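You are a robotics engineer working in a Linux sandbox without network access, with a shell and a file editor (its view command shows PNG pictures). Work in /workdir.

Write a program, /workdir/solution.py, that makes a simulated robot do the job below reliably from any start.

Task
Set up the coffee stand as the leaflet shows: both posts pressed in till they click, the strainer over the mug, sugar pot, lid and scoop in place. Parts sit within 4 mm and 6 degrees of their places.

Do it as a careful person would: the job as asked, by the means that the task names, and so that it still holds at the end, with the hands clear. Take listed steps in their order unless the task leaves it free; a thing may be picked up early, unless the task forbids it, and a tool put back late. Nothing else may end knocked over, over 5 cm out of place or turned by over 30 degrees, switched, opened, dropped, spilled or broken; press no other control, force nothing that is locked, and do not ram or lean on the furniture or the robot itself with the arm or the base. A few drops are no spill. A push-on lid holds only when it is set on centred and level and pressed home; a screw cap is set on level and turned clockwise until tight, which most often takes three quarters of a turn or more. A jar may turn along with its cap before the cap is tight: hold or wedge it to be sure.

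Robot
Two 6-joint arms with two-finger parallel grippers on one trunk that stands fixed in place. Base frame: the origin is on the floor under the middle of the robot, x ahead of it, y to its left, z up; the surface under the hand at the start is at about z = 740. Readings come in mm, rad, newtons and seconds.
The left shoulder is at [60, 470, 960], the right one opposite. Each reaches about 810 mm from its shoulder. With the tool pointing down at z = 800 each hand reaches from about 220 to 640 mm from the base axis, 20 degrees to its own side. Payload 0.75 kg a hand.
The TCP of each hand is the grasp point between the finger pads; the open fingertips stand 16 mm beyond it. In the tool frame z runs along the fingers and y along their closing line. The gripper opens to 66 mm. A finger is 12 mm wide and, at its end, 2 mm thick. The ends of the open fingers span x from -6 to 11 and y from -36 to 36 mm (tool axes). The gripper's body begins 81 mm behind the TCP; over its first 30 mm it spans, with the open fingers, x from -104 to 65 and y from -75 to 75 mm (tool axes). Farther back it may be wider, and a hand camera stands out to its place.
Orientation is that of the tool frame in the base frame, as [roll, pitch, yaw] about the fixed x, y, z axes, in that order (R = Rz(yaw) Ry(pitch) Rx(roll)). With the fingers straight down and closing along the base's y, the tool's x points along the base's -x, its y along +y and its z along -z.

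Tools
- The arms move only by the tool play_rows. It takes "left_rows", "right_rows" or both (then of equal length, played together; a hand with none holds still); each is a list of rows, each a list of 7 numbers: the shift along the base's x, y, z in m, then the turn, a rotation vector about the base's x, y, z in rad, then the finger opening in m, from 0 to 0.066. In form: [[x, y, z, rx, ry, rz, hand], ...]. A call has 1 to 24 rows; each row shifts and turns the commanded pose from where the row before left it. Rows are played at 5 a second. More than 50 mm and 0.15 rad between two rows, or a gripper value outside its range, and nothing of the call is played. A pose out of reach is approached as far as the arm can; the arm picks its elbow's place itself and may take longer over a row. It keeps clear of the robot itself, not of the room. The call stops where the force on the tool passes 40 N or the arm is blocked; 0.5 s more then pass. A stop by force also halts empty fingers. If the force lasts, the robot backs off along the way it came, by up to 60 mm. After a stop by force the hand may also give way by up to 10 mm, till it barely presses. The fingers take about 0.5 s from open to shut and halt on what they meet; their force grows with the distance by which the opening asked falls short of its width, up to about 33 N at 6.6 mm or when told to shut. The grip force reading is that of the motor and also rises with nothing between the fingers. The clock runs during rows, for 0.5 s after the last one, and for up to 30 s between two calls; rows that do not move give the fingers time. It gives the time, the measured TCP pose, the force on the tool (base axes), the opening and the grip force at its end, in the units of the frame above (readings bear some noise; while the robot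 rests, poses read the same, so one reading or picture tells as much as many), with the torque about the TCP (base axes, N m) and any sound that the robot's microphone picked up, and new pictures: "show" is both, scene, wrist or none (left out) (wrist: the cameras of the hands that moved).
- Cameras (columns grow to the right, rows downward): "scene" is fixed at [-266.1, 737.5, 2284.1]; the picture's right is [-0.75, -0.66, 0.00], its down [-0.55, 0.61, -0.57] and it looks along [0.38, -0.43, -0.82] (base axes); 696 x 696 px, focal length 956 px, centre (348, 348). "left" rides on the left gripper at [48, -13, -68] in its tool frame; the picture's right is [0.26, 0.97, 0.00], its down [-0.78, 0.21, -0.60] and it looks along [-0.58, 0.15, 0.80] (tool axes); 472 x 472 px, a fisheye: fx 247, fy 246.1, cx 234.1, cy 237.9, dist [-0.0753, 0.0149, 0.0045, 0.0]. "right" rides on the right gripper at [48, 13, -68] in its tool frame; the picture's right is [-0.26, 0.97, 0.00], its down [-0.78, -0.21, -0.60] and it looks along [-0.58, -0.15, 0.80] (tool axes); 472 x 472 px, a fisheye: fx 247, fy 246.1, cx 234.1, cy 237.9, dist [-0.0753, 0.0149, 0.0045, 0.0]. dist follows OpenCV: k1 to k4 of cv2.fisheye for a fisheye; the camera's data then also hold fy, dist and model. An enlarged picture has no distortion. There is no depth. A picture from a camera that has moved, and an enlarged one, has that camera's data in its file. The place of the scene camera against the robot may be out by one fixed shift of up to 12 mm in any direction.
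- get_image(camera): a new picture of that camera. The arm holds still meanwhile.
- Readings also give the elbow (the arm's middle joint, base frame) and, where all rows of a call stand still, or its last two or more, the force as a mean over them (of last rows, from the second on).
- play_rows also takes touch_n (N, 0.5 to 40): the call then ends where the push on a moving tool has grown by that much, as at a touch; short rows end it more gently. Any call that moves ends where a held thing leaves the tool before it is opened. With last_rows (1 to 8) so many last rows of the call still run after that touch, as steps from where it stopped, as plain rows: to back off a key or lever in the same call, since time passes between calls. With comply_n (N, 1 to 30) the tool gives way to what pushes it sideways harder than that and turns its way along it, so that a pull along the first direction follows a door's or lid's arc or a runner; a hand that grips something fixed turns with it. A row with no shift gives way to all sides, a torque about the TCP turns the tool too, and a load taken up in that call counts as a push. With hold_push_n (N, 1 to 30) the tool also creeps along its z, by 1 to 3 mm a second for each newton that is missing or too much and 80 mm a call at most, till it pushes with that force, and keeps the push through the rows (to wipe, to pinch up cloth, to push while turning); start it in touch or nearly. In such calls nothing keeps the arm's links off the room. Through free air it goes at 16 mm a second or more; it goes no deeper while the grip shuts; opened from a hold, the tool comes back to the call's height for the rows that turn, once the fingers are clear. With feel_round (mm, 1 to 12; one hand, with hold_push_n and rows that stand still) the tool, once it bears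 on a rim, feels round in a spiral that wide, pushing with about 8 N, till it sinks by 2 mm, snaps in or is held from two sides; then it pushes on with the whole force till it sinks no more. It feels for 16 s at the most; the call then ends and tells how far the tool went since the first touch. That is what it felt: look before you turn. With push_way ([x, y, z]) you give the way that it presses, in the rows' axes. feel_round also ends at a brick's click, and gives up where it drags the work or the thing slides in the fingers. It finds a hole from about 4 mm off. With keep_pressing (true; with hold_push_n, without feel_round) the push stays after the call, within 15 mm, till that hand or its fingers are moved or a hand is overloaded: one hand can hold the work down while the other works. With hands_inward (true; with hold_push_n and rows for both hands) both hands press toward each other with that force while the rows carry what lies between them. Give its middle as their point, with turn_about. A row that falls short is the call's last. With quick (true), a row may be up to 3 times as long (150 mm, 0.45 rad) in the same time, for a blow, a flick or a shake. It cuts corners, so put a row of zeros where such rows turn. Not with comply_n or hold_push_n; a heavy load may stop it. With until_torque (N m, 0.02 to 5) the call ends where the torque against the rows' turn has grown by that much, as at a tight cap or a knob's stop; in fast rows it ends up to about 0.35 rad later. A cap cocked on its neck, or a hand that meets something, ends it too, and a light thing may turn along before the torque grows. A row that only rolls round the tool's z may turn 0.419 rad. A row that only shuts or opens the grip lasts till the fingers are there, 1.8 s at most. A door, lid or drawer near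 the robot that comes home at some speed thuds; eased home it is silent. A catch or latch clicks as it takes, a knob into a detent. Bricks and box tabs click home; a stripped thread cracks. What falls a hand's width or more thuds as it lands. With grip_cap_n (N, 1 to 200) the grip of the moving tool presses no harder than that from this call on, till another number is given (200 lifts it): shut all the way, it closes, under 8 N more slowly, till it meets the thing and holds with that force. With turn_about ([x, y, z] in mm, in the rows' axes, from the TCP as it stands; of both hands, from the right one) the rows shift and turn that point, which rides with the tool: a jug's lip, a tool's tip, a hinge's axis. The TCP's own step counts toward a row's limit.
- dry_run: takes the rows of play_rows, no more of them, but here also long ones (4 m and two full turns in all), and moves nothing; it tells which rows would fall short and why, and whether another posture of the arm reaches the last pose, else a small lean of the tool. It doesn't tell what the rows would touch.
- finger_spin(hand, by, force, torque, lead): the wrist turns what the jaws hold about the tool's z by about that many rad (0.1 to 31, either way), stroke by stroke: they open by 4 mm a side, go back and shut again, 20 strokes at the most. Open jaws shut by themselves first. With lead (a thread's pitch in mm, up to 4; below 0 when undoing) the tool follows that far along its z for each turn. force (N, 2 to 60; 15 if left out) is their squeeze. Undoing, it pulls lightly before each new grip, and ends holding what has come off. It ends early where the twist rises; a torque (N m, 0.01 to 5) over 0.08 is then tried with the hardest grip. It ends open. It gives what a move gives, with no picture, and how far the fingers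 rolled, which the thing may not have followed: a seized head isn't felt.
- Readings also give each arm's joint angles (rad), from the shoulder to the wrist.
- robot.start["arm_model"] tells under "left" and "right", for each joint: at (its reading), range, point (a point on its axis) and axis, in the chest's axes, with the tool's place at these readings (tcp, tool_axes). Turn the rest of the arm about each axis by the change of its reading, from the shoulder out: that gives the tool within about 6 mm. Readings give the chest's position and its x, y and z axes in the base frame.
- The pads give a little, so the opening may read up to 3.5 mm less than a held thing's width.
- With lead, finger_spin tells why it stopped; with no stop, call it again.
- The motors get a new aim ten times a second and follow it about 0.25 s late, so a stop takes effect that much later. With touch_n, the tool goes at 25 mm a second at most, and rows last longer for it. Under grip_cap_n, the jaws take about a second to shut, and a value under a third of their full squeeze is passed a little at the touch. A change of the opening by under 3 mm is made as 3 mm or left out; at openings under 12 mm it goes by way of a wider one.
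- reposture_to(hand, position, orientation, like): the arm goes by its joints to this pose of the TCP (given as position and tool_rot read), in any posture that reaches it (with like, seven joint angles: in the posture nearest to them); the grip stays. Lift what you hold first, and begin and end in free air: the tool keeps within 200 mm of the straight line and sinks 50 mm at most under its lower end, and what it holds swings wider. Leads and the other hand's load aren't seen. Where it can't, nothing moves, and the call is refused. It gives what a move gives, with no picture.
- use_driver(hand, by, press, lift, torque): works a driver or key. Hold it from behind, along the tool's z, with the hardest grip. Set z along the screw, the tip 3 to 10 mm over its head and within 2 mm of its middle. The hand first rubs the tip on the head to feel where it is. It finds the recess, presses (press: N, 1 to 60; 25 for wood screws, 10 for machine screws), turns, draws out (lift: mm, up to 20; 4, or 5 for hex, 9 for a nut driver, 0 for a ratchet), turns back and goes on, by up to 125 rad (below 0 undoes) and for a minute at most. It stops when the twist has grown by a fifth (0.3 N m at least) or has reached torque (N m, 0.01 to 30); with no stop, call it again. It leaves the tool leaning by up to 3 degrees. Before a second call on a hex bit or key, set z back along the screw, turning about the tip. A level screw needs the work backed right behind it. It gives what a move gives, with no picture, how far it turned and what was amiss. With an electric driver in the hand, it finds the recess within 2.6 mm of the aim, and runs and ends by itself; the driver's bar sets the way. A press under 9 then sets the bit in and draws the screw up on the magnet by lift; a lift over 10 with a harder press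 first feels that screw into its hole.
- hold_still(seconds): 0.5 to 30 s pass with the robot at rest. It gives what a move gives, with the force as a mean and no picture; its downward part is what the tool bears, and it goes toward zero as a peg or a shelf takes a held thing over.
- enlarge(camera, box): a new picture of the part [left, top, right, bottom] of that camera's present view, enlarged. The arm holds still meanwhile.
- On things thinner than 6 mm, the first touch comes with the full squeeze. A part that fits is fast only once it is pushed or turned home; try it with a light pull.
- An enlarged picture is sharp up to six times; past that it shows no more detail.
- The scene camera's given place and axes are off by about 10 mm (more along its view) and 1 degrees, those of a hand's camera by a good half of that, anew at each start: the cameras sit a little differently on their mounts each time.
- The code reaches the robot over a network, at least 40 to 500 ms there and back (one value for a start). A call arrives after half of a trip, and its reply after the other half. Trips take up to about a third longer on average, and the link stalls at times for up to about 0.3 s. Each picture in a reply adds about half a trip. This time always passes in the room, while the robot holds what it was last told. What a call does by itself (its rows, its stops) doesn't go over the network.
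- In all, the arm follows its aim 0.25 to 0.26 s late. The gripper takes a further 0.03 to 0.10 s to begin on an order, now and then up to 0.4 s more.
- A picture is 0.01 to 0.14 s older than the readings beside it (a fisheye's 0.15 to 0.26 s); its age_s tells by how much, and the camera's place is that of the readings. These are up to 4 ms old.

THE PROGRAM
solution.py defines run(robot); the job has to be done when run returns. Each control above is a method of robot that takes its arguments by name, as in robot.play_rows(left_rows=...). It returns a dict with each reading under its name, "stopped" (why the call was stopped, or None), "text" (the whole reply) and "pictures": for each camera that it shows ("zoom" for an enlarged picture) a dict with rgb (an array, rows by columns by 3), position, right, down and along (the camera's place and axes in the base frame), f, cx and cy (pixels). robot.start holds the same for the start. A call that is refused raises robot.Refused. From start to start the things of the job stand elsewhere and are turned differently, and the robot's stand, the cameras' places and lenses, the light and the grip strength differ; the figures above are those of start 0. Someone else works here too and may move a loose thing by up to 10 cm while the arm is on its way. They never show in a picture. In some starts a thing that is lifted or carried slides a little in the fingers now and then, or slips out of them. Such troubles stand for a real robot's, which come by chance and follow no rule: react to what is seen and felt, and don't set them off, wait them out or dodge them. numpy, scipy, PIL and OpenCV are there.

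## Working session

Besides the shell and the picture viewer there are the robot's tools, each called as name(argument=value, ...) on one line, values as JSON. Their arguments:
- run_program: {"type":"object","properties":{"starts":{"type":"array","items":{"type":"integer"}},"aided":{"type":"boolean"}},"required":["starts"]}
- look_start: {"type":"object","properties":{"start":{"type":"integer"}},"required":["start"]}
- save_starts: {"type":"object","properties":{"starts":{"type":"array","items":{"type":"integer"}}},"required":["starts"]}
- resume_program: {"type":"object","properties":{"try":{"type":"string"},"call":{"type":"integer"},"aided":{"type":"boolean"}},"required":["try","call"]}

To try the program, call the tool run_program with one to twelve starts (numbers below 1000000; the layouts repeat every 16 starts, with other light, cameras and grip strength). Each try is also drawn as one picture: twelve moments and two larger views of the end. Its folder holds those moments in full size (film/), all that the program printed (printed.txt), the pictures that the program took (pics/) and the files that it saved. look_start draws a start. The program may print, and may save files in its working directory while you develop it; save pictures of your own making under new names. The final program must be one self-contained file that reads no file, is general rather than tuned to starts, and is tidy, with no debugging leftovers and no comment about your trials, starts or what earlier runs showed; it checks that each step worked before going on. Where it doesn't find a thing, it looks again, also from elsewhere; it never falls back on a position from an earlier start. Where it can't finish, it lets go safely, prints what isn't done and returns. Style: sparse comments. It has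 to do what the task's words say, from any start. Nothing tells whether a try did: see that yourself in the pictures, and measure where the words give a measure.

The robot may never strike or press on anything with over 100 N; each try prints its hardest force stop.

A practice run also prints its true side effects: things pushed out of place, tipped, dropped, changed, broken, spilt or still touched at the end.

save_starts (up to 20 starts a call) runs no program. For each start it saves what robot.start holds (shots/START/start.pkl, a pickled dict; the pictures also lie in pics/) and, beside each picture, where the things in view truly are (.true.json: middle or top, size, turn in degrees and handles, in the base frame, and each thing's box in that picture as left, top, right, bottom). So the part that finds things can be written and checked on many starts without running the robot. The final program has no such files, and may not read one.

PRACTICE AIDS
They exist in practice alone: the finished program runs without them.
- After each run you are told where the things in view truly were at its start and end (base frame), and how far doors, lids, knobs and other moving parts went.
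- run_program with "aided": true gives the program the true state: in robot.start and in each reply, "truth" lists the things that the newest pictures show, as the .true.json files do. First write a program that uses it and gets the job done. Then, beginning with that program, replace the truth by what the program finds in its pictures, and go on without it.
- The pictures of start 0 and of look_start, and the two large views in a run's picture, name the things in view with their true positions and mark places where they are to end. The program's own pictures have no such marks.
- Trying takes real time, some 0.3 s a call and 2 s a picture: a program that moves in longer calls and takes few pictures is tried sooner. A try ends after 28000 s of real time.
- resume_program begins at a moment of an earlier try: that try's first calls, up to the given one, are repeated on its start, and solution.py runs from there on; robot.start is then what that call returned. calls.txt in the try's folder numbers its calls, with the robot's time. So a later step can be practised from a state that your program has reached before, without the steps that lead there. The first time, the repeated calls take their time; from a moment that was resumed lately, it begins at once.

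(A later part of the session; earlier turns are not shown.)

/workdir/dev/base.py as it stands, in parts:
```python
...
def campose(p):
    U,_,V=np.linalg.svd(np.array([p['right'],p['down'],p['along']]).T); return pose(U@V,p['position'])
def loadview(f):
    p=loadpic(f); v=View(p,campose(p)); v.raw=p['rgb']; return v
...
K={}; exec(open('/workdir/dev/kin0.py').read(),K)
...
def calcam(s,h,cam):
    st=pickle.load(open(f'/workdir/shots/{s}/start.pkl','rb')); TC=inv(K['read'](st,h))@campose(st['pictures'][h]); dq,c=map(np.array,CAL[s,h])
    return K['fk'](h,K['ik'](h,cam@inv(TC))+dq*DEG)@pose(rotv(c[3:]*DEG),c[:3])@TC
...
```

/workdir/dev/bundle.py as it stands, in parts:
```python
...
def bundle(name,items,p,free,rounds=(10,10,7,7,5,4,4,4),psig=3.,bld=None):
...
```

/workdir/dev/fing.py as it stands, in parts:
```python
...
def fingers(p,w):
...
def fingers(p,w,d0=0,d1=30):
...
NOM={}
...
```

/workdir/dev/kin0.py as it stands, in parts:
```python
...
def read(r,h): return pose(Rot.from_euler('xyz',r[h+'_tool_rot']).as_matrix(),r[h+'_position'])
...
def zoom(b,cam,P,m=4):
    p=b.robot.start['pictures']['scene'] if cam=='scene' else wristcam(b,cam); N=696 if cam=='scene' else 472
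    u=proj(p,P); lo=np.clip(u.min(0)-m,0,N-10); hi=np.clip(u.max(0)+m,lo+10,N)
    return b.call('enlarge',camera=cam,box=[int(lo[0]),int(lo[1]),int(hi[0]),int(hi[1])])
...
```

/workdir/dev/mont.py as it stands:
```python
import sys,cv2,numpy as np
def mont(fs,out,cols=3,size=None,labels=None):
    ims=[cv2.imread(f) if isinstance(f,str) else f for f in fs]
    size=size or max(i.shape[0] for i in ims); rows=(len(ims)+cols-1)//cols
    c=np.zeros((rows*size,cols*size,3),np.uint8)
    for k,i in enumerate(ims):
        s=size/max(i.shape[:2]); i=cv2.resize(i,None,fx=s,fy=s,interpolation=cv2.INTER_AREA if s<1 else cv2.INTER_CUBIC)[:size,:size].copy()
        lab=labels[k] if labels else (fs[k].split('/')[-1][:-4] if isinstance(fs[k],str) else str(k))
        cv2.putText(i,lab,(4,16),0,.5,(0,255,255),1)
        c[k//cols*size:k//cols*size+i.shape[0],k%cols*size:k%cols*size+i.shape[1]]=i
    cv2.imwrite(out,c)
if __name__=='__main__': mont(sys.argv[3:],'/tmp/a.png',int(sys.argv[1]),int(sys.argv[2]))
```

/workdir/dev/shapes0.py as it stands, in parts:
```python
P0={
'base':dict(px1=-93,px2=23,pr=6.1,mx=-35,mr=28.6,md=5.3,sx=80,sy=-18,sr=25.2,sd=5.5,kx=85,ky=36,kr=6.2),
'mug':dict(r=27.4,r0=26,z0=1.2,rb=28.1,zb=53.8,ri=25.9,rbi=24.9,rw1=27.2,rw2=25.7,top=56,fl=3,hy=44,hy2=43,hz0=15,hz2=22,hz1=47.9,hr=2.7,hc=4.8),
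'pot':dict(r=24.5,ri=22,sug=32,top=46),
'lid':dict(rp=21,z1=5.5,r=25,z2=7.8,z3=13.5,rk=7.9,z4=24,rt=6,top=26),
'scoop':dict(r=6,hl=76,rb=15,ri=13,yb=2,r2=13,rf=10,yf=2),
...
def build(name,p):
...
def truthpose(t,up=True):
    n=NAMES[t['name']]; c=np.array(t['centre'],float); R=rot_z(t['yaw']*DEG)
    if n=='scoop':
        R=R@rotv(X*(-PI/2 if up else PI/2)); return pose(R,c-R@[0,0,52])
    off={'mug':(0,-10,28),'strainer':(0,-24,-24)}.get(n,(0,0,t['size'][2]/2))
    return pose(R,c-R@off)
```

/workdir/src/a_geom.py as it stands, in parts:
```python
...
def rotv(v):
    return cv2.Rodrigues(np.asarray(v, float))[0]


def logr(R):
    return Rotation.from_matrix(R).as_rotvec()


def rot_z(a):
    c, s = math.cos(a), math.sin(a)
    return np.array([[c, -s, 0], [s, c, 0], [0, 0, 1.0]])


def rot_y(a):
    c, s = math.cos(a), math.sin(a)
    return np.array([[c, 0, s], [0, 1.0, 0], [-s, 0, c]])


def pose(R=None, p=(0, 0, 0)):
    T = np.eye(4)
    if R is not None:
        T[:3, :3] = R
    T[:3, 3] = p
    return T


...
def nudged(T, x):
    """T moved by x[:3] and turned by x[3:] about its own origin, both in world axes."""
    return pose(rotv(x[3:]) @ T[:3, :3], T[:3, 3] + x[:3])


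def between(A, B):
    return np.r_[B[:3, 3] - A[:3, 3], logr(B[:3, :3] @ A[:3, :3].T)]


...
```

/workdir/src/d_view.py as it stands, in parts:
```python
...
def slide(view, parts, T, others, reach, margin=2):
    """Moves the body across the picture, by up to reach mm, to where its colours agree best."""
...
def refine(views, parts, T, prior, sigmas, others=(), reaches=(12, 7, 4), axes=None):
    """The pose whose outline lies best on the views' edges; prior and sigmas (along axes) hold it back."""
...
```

View /tmp/a.png

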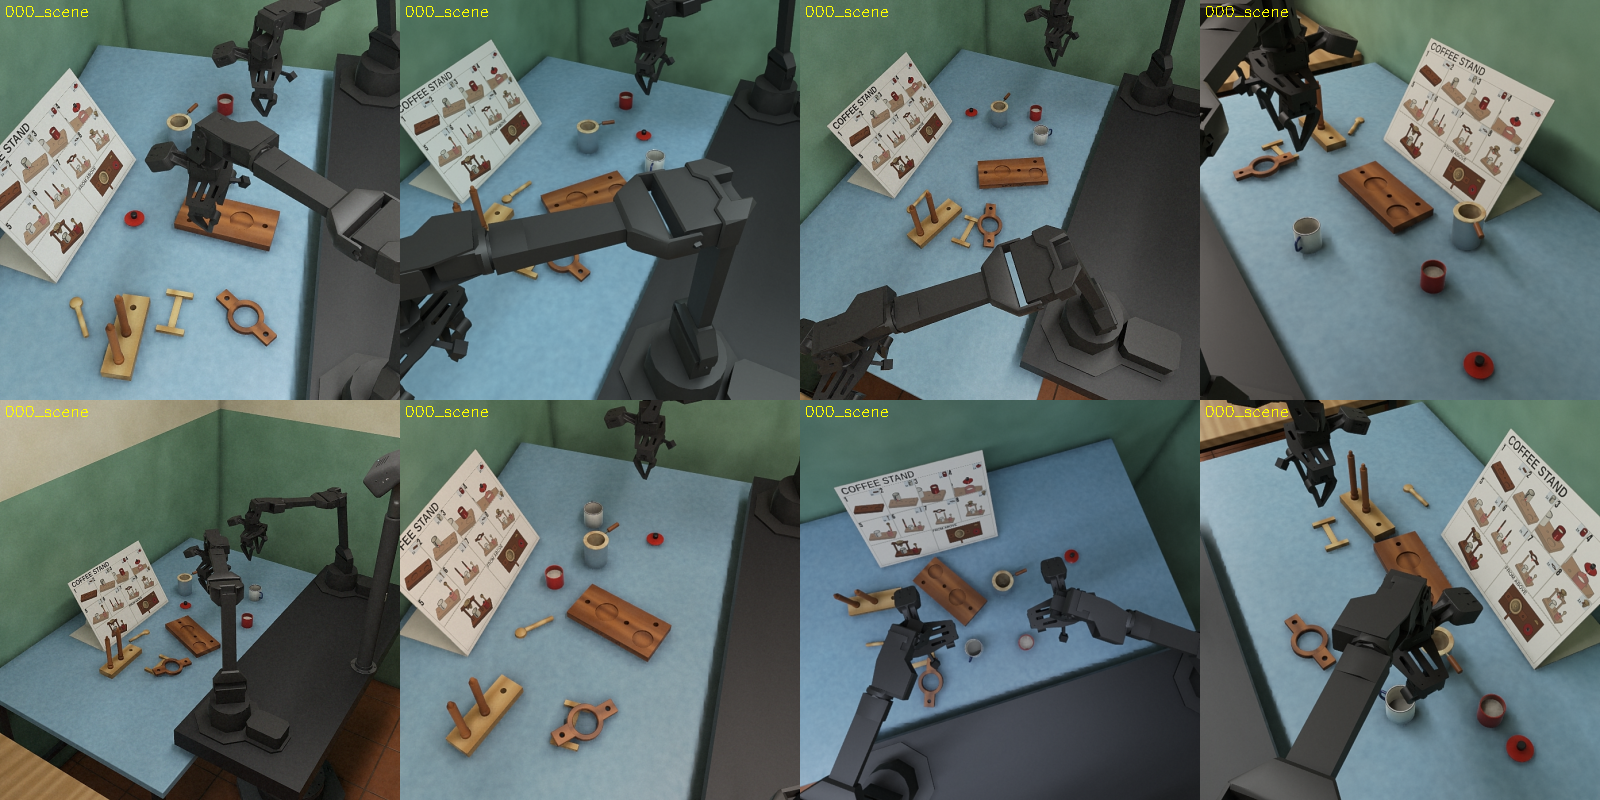

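```bash
cd /workdir && cat > /tmp/k.py <<'E'
exec(open('/workdir/dev/fing.py').read())
FP=dict(xa=7.9,xb=-2.2,ka=8.57,kb=13.69,y0=-.14,ki=3.66,t=.96,ko=16.25,zt=16)
items=[]
for s in (9,4,15):
    L=pickle.load(open(f'runs/004_start{s}/log.pkl','rb')); st=pickle.load(open(f'shots/{s}/start.pkl','rb'))
    tr=[t for f in glob.glob(f'shots/{s}/pics/*true.json') for t in json.load(open(f))['things'] if t['name']=='stand base'][0]; Tb=truthpose(tr)
    for i,(name,k,r,p,dt,cmd) in enumerate(L):
        if name=='enlarge' and k['camera']!='scene' and k['box']!=[120,110,350,340]:
            h=k['camera']; v=loadview(f'runs/004_start{s}/pics/{i+1:03d}_zoom.png'); raw=v.T; v.T=calcam(s,h,raw)
            TC=inv(K['read'](st,h))@campose(st['pictures'][h]); q=K['ik'](h,raw@inv(TC))
            oth=[(fingers(FP,66,0,90),v.T@inv(NOM[h]))]; T,_=slide(v,build('base',P0['base']),Tb,oth,15)
            items.append(dict(v=v,T=T,prior=Tb,sig=[8,8,8,.03,.03,.03],others=oth,s=s,h=h,q6=q,TC=TC,Tb=Tb,minq=.7))
p=bundle('base',items,P0['base'],list(P0['base']),rounds=(10,7,5,4,4))
parts=build('base',p); out=[]
for it in items:
    F=refine([it['v']],parts,it['T'],it['prior'],[20,20,20,.1,.1,.1],it['others'],reaches=(5,4))
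    out.append(dict(s=it['s'],h=it['h'],q=it['q6'],TC=it['TC'],Tb=it['Tb'],C=inv(it['v'].T)@F.T,quality=F.quality,spread=F.spread,cover=F.cover))
pickle.dump(out,open('/tmp/calib.pkl','wb')); print(np.round([o['quality'] for o in out],2)); print(np.median([o['spread'] for o in out],0)*[1,1,1,1000,1000,1000])
E
python3 /tmp/k.py
cat > /tmp/k2.py <<'E'
exec(open('/workdir/dev/base.py').read())
from scipy.optimize import least_squares
D=[o for o in pickle.load(open('/tmp/calib.pkl','rb')) if o['quality']>.75 and o['spread'][3:].max()<.012]
def tau(h,q):
    g=K['SG'][h]; T=K['fk'](h,q); J=K['jac'](h,q); z=T[:3,2]; c=-z*110
    w=(J[2]+np.cross(J[3:].T,c)[:,2])/1000*1.0
    w[1]+=(.15*np.sin(q[1]+.197)*-1.0-(.3*np.sin(q[1]+.197)+.17*np.sin(q[1]+q[2]))*1.0); w[2]+=-.17*np.sin(q[1]+q[2])
    return -w*9.81
for o in D: o['tau']=tau(o['h'],o['q'])
sets={'dq':6,'mount':6,'land':3,'sag':4,'gain':6,'root':6,'len':3,'sin':12}
def model(x,o):
    q=o['q']+x['dq']*DEG+np.r_[0,x['sag']*o['tau'][1:5]*.003,0]+x['gain']*(o['q']-[.7,.2,1.4,0,1.2,0])*.01+(x['sin'][:6]*np.sin(o['q'])+x['sin'][6:]*np.cos(o['q']))*.01
    T=K['fk'](o['h'],q); S=np.array([60,-470*K['SG'][o['h']],960.]); R0=rot_z(K['SG'][o['h']]*q[0])
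    T[:3,3]+=R0@rot_y(q[1])@[x['len'][0],0,x['len'][1]]+R0@rot_y(q[1]+q[2])@Z*x['len'][2]
    A=pose(rotv(x['root'][3:]*.005),x['root'][:3]+S)@pose(p=-S)
    return A@T@pose(rotv(x['mount'][3:]*DEG*.3),x['mount'][:3]*3)@o['TC']
for free in (['dq','mount','land'],['dq','mount','land','sag'],['dq','mount','land','gain'],['dq','mount','land','root'],['dq','mount','land','len'],['dq','mount','land','sin'],['dq','mount','land','sag','root']):
    R=[];V=[]
    for s in (9,4,15):
        for h in ('left','right'):
            d=[o for o in D if o['s']==s and o['h']==h]
            def unpack(v):
                x={k:np.zeros(n) for k,n in sets.items()}; i=0
                for k in free: x[k]=v[i:i+sets[k]]; i+=sets[k]
                return x
            def res(v,raw=False):
                x=unpack(v); r=np.array([between(model(x,o)@o['C'],nudged(o['Tb'],np.r_[x['land'][:2]*.2,0,0,0,x['land'][2]*.003])) for o in d])
                return r if raw else np.r_[(r/[.7,.7,.7,.004,.004,.003]).ravel(),v/2]
            v=least_squares(res,np.zeros(sum(sets[k] for k in free)),loss='soft_l1',f_scale=2).x; R.append(res(v,1)); V.append(v)
    R=np.vstack(R); print(free,len(R),np.sqrt((R**2).mean(0))*[1,1,1,1000,1000,1000],np.median(abs(R),0)*1.48*[1,1,1,1000,1000,1000])
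    if 'sag' in free: print(np.array(V))
E
python3 /tmp/k2.py
```

```text
Traceback (most recent call last):
  File "/tmp/k.py", line 9, in <module>
    h=k['camera']; v=loadview(f'runs/004_start{s}/pics/{i+1:03d}_zoom.png'); raw=v.T; v.T=calcam(s,h,raw)
                     ~~~~~~~~^^^^^^^^^^^^^^^^^^^^^^^^^^^^^^^^^^^^^^^^^^^^^^
  File "<string>", line 12, in loadview
  File "<string>", line 8, in loadpic
FileNotFoundError: [Errno 2] No such file or directory: 'runs/004_start9/pics/024_zoom.json'
Traceback (most recent call last):
  File "/tmp/k2.py", line 3, in <module>
    D=[o for o in pickle.load(open('/tmp/calib.pkl','rb')) if o['quality']>.75 and o['spread'][3:].max()<.012]
                              ~~~~^^^^^^^^^^^^^^^^^^^^^^^
FileNotFoundError: [Errno 2] No such file or directory: '/tmp/calib.pkl'
```

```bash
cd /workdir && ls runs/004_start9/pics/*.png | xargs -n1 basename | tr '\n' ' '; python3 - <<'E'
import pickle
L=pickle.load(open('/workdir/runs/004_start9/log.pkl','rb')); print([(i+1,l[1]['camera'][0]) for i,l in enumerate(L) if l[3]])
E
```

```text
000_left.png 000_right.png 000_scene.png 004_scene.png 005_zoom.png 006_zoom.png 007_zoom.png 008_zoom.png 009_zoom.png 010_zoom.png 011_zoom.png 012_zoom.png 013_zoom.png 014_zoom.png 015_zoom.png 018_zoom.png 020_zoom.png 023_zoom.png 026_zoom.png 029_zoom.png 033_zoom.png 036_zoom.png 038_zoom.png 041_zoom.png 044_zoom.png 048_zoom.png 052_zoom.png 055_zoom.png 059_zoom.png 063_zoom.png 066_zoom.png 068_zoom.png 071_zoom.png 075_zoom.png 078_zoom.png 081_zoom.png 084_zoom.png 086_zoom.png 089_zoom.png 091_zoom.png 094_zoom.png 096_zoom.png 100_zoom.png 102_zoom.png 105_zoom.png 107_zoom.png 109_zoom.png 113_zoom.png 115_zoom.png 119_zoom.png 123_zoom.png 125_zoom.png 129_zoom.png 132_zoom.png 136_zoom.png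 [(3, 's'), (4, 's'), (5, 's'), (6, 's'), (7, 's'), (8, 's'), (9, 's'), (10, 's'), (11, 's'), (12, 's'), (13, 's'), (14, 's'), (16, 'l'), (18, 'l'), (20, 'l'), (22, 'l'), (24, 'l'), (27, 'l'), (29, 'l'), (31, 'l'), (33, 'l'), (35, 'l'), (38, 'l'), (41, 'l'), (43, 'l'), (46, 'l'), (49, 'l'), (51, 'l'), (53, 'l'), (55, 'l'), (58, 'l'), (60, 'l'), (63, 'r'), (65, 'r'), (67, 'r'), (69, 'r'), (71, 'r'), (73, 'r'), (75, 'r'), (78, 'r'), (80, 'r'), (82, 'r'), (84, 'r'), (86, 'r'), (89, 'r'), (91, 'r'), (94, 'r'), (97, 'r'), (99, 'r'), (102, 'r'), (105, 'r'), (108, 'r')]
```

```bash
cd /workdir && python3 - <<'E'
s=open('/tmp/k.py').read()
s=s.replace("for i,(name,k,r,p,dt,cmd) in enumerate(L):","for f,(name,k,r,p,dt,cmd) in zip(sorted(glob.glob(f'runs/004_start{s}/pics/*zoom.png')),[l for l in L if l[0]=='enlarge']):").replace("f'runs/004_start{s}/pics/{i+1:03d}_zoom.png'","f")
open('/tmp/k.py','w').write(s)
E
python3 /tmp/k.py && python3 /tmp/k2.py
```

```text
base q [0.84 0.96 0.99] px1=-93.24(0.06), px2=23.07(0.06), pr=6.34(0.03), mx=-35.03(0.06), mr=28.75(0.04), md=6.16(0.14), sx=80.27(0.06), sy=-18.13(0.06), sr=25.31(0.04), sd=6.38(0.16), kx=85.25(0.06), ky=36.10(0.06), kr=6.49(0.03)
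[0.93 0.98 0.9  0.99 0.96 0.88 0.9  0.95 0.93 0.99 0.99 0.95 0.97 0.98 1.   0.99 0.88 0.84 0.97 0.91 0.95 0.8  0.99 0.66 0.91 0.96 0.97 0.9  0.94 1.   0.98 0.93 1.   0.87 0.98 1.   1.   0.99 0.97
 0.91 1.   0.91 1.   0.97 1.   0.99 0.95 0.98 0.88 0.84 0.85 0.86 0.87 0.86 0.87 0.83 0.98 0.84 0.98 0.87 0.87 0.81 0.85 0.97 0.96 0.99 0.98 0.98 0.98 0.99 0.97 0.98 0.99 0.93 0.99 0.99 0.96 0.97
 0.95 0.97 0.98 0.89 0.84 0.7  0.83 0.91 0.97 0.88 0.9  0.83 0.84 0.96 0.94 0.73 0.99 0.83]
[0.12 0.17 0.28 4.21 2.77 1.52]
['dq', 'mount', 'land'] 93 [ 0.55  0.7   1.01 10.65  4.68  3.  ] [0.45 0.51 0.92 6.62 4.04 1.89]
['dq', 'mount', 'land', 'sag'] 93 [ 0.52  0.69  0.93 10.44  4.69  3.08] [0.35 0.45 0.77 6.73 3.84 1.87]
[[-0.31  0.    0.12  1.12 -0.29  2.34  3.61  0.28 -3.03  0.29  0.22 -0.61  1.52 -1.62 -0.84  0.25 -0.73 -1.16  0.12]
 [ 0.55 -0.53 -0.51 -0.34 -2.19 -2.49 -1.64  0.48  1.83 -1.33 -0.6  -0.64  6.68  5.44  3.03  0.32  0.85  1.56  0.8 ]
 [ 0.34  1.26 -0.07 -2.09  1.02  1.75 -0.27  1.07 -0.04 -0.08 -0.22 -0.48 -1.42  1.56 -1.61 -0.25 -0.63 -3.74  0.24]
 [ 0.82 -0.49  0.2  -1.22 -0.99  1.68  0.9   0.86  0.36 -1.54 -1.43  0.47  0.74  1.02 -0.92  0.2   0.01  0.6   0.02]
 [ 0.38  0.21 -0.78 -1.12 -0.09 -3.04 -0.    0.33 -2.22 -1.04  1.23  0.74 -0.24  0.29 -0.04 -0.01  0.96 -0.57 -0.93]
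 [ 0.27 -0.4   0.41  0.2  -1.47 -0.14  1.73  3.08 -2.58  1.   -0.56 -0.04  1.6   1.86  2.92  0.15  0.18  0.36 -0.48]]
['dq', 'mount', 'land', 'gain'] 93 [ 0.49  0.65  0.85 10.29  4.69  2.8 ] [0.35 0.47 0.79 6.39 3.58 1.94]
['dq', 'mount', 'land', 'root'] 93 [0.52 0.66 0.92 9.   4.49 3.08] [0.36 0.49 0.67 6.01 3.73 1.96]
['dq', 'mount', 'land', 'len'] 93 [ 0.55  0.66  0.92 10.47  4.68  3.07] [0.43 0.46 0.74 6.   3.62 2.09]
['dq', 'mount', 'land', 'sin'] 93 [ 0.51  0.65  0.84 10.14  4.77  2.66] [0.45 0.45 0.74 6.18 3.72 1.95]
['dq', 'mount', 'land', 'sag', 'root'] 93 [0.51 0.65 0.89 8.97 4.49 3.07] [0.43 0.48 0.69 6.05 3.66 1.87]
[[-0.52  1.49 -0.37  1.05 -0.31  1.79  3.67  0.14 -3.3  -0.1   0.19 -0.5   0.44 -0.2  -2.26  0.14 -0.64 -0.28  0.65 -2.59  1.04 -1.61 -3.9  -1.21  0.15]
 [ 0.38  0.15 -0.68 -0.35 -2.02 -2.38 -1.62  0.5   1.36 -1.27 -0.58 -0.62  0.57  0.31  1.83  0.16  0.38  0.06  0.01 -3.92 -1.68 -3.92  0.7  -0.64  0.11]
 [ 0.31  1.66 -0.28 -2.02  0.94  1.92 -0.28  1.01 -0.02 -0.02 -0.15 -0.52 -0.16  0.25 -0.61 -0.13 -0.01 -0.48  0.58  0.82 -1.29  0.01 -1.26 -2.53 -0.09]
 [ 0.6  -0.25  0.13 -1.29 -0.99  1.12  0.91  0.96  0.31 -1.19 -1.45  0.32  0.21  0.09  1.01  0.15 -0.07  0.53  0.18 -1.07 -0.44 -0.88  1.42  1.05  0.17]
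 [ 0.37 -0.2  -0.53 -1.1  -0.03 -2.97 -0.01  0.35 -2.56 -0.99  1.25  0.73 -0.14  0.12  0.18  0.07  0.81 -1.13 -1.49  0.68 -0.63 -1.81  0.39  0.06 -0.11]
 [ 0.12  0.14  0.25  0.18 -1.47 -0.22  1.74  3.04 -2.51  0.94 -0.54 -0.06  0.4   0.16  2.54  0.04  0.02  0.02 -0.26 -2.29 -0.82  0.13  0.57 -0.17  0.04]]
```

```bash
cd /workdir
python3 - <<'E'
exec(open('/workdir/dev/fing.py').read())
np.set_printoptions(precision=2)
for h in ('left','right'):
    A=[]
    for s in range(16):
        st=pickle.load(open(f'/workdir/shots/{s}/start.pkl','rb')); A.append(between(NOM[h],inv(K['read'](st,h))@campose(st['pictures'][h]))*[1,1,1,1000,1000,1000])
    print(h,np.std(A,0),np.abs(A).max(0), logr(NOM[h][:3,:3]).round(4).tolist(),NOM[h][:3,3])
L=pickle.load(open('/workdir/runs/006_start9/log.pkl','rb'))
print([l for l in L if l[0]=='enlarge'][0][1:4])
print([l[2]['text'] for l in L if l[2]['stopped']][0][-700:])
print([list(l[2].keys()) for l in L if l[0]=='hold_still'][0])
import collections
t=collections.defaultdict(list)
for l in L: t[l[0]].append(l[4])
print({k:(len(v),round(np.mean(v),2)) for k,v in t.items()})
for s in range(16):
    st=pickle.load(open(f'/workdir/shots/{s}/start.pkl','rb')); print(s,[(round(st['pictures'][h]['f']),round(st['pictures'][h]['cx']),round(st['pictures'][h]['cy'])) for h in ('left','right')],np.round(st['left_position']),np.round(st['right_position']))
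E
```

```text
left [0.69 0.35 0.42 1.11 0.92 1.17] [2.26 0.64 1.45 2.3  2.51 2.28] [-0.5442, -0.4184, 1.2639] [ 47.65 -12.68 -67.62]
right [1.27 0.69 0.67 1.49 1.06 1.16] [3.7  1.23 2.52 2.39 2.14 2.1 ] [-0.4485, -0.5823, 1.7589] [ 47.56  12.49 -68.13]
({'camera': 'left', 'box': [88, 3, 321, 246]}, {'stopped': None, 'text': '0.68 times; it has an f, cx and cy of its own', '0.68 times; it has an f, cx and cy of its own': ''}, {'zoom': {'position': array([371.8,  94. , 929.5]), 'right': array([ 0.57,  0.81, -0.11]), 'down': array([ 0.45, -0.2 ,  0.87]), 'along': array([ 0.69, -0.55, -0.48]), 'f': 168.8, 'cx': 361.8, 'cy': 361.8, 'age_s': 0.173}})
ft_elbow: [199.2, 295.1, 1168.8]
right_position: [317.7, -496.0, 1140.9]
right_tool_rot: [-3.138, -0.012, 3.044]
right_contact_force: [0.5, 0.9, -0.3]
right_wrist_torque: [0.0, 0.01, 0.01]
right_opening: 66.0
right_gripper_force: 0.1
right_joint angles: [-0.098, -0.29, 0.0, 1.602, -0.003, 1.841, -0.002]
right_elbow: [31.8, -466.8, 1265.0]
left joints allow a turn about the tool's z of: [2.967, -2.967]
chest position: [0.0, -0.1, 959.9]
chest axes: [[1.0, 0.0, 0.0], [0.0, 1.0, 0.0], [0.0, 0.0, 1.0]]
stops so far: 1, the hardest at 44 N
stopped in row 2 (left hand): the force on the tool passed its limit at 44 N (the readings are from after the stop); the commanded pose is now the measured one
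['stopped', 'text', 'clock', 'left_position', 'left_tool_rot', 'left_contact_force', 'left_mean force', 'left_wrist_torque', 'left_opening', 'left_gripper_force', 'left_joint angles', 'left_elbow', 'right_position', 'right_tool_rot', 'right_contact_force', 'right_mean force', 'right_wrist_torque', 'right_opening', 'right_gripper_force', 'right_joint angles', 'right_elbow', 'chest position', 'chest axes']
{'reposture_to': (4, np.float64(1.59)), 'get_image': (6, np.float64(1.22)), 'play_rows': (243, np.float64(1.04)), 'hold_still': (28, np.float64(1.04)), 'enlarge': (28, np.float64(1.08))}
0 [(247, 234, 238), (247, 234, 238)] [ 273.   98. 1072.] [ 323. -145. 1054.]
1 [(247, 234, 238), (247, 234, 238)] [ 396.  241. 1029.] [ 341.  -94. 1024.]
2 [(247, 234, 238), (247, 234, 238)] [ 341.  701. 1053.] [ 368. -199.  980.]
3 [(247, 234, 238), (247, 234, 238)] [425. 758. 952.] [ 388. -238. 1054.]
4 [(247, 234, 238), (247, 234, 238)] [340. 100. 991.] [ 265. -117. 1073.]
5 [(247, 234, 238), (247, 234, 238)] [ 339.  101. 1017.] [ 299. -189. 1085.]
6 [(247, 234, 238), (247, 234, 238)] [ 327.  136. 1014.] [ 368. -199. 1000.]
7 [(247, 234, 238), (247, 234, 238)] [ 329.  130. 1053.] [ 322. -147. 1063.]
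8 [(247, 234, 238), (247, 234, 238)] [ 379.  646. 1060.] [ 458. -365.  981.]
9 [(247, 234, 238), (247, 234, 238)] [ 285.   56. 1065.] [ 438. -378. 1054.]
10 [(247, 234, 238), (247, 234, 238)] [ 374.  244. 1031.] [ 348.  -67. 1028.]
11 [(247, 234, 238), (247, 234, 238)] [ 324.  142. 1014.] [ 328. -133. 1029.]
12 [(247, 234, 238), (247, 234, 238)] [ 348.   68. 1038.] [ 333. -252. 1031.]
13 [(247, 234, 238), (247, 234, 238)] [ 408.  250. 1020.] [ 387. -158.  978.]
14 [(247, 234, 238), (247, 234, 238)] [ 415.  331. 1065.] [ 348.  -64. 1014.]
15 [(247, 234, 238), (247, 234, 238)] [ 348.   64. 1021.] [ 378. -243. 1028.]
```

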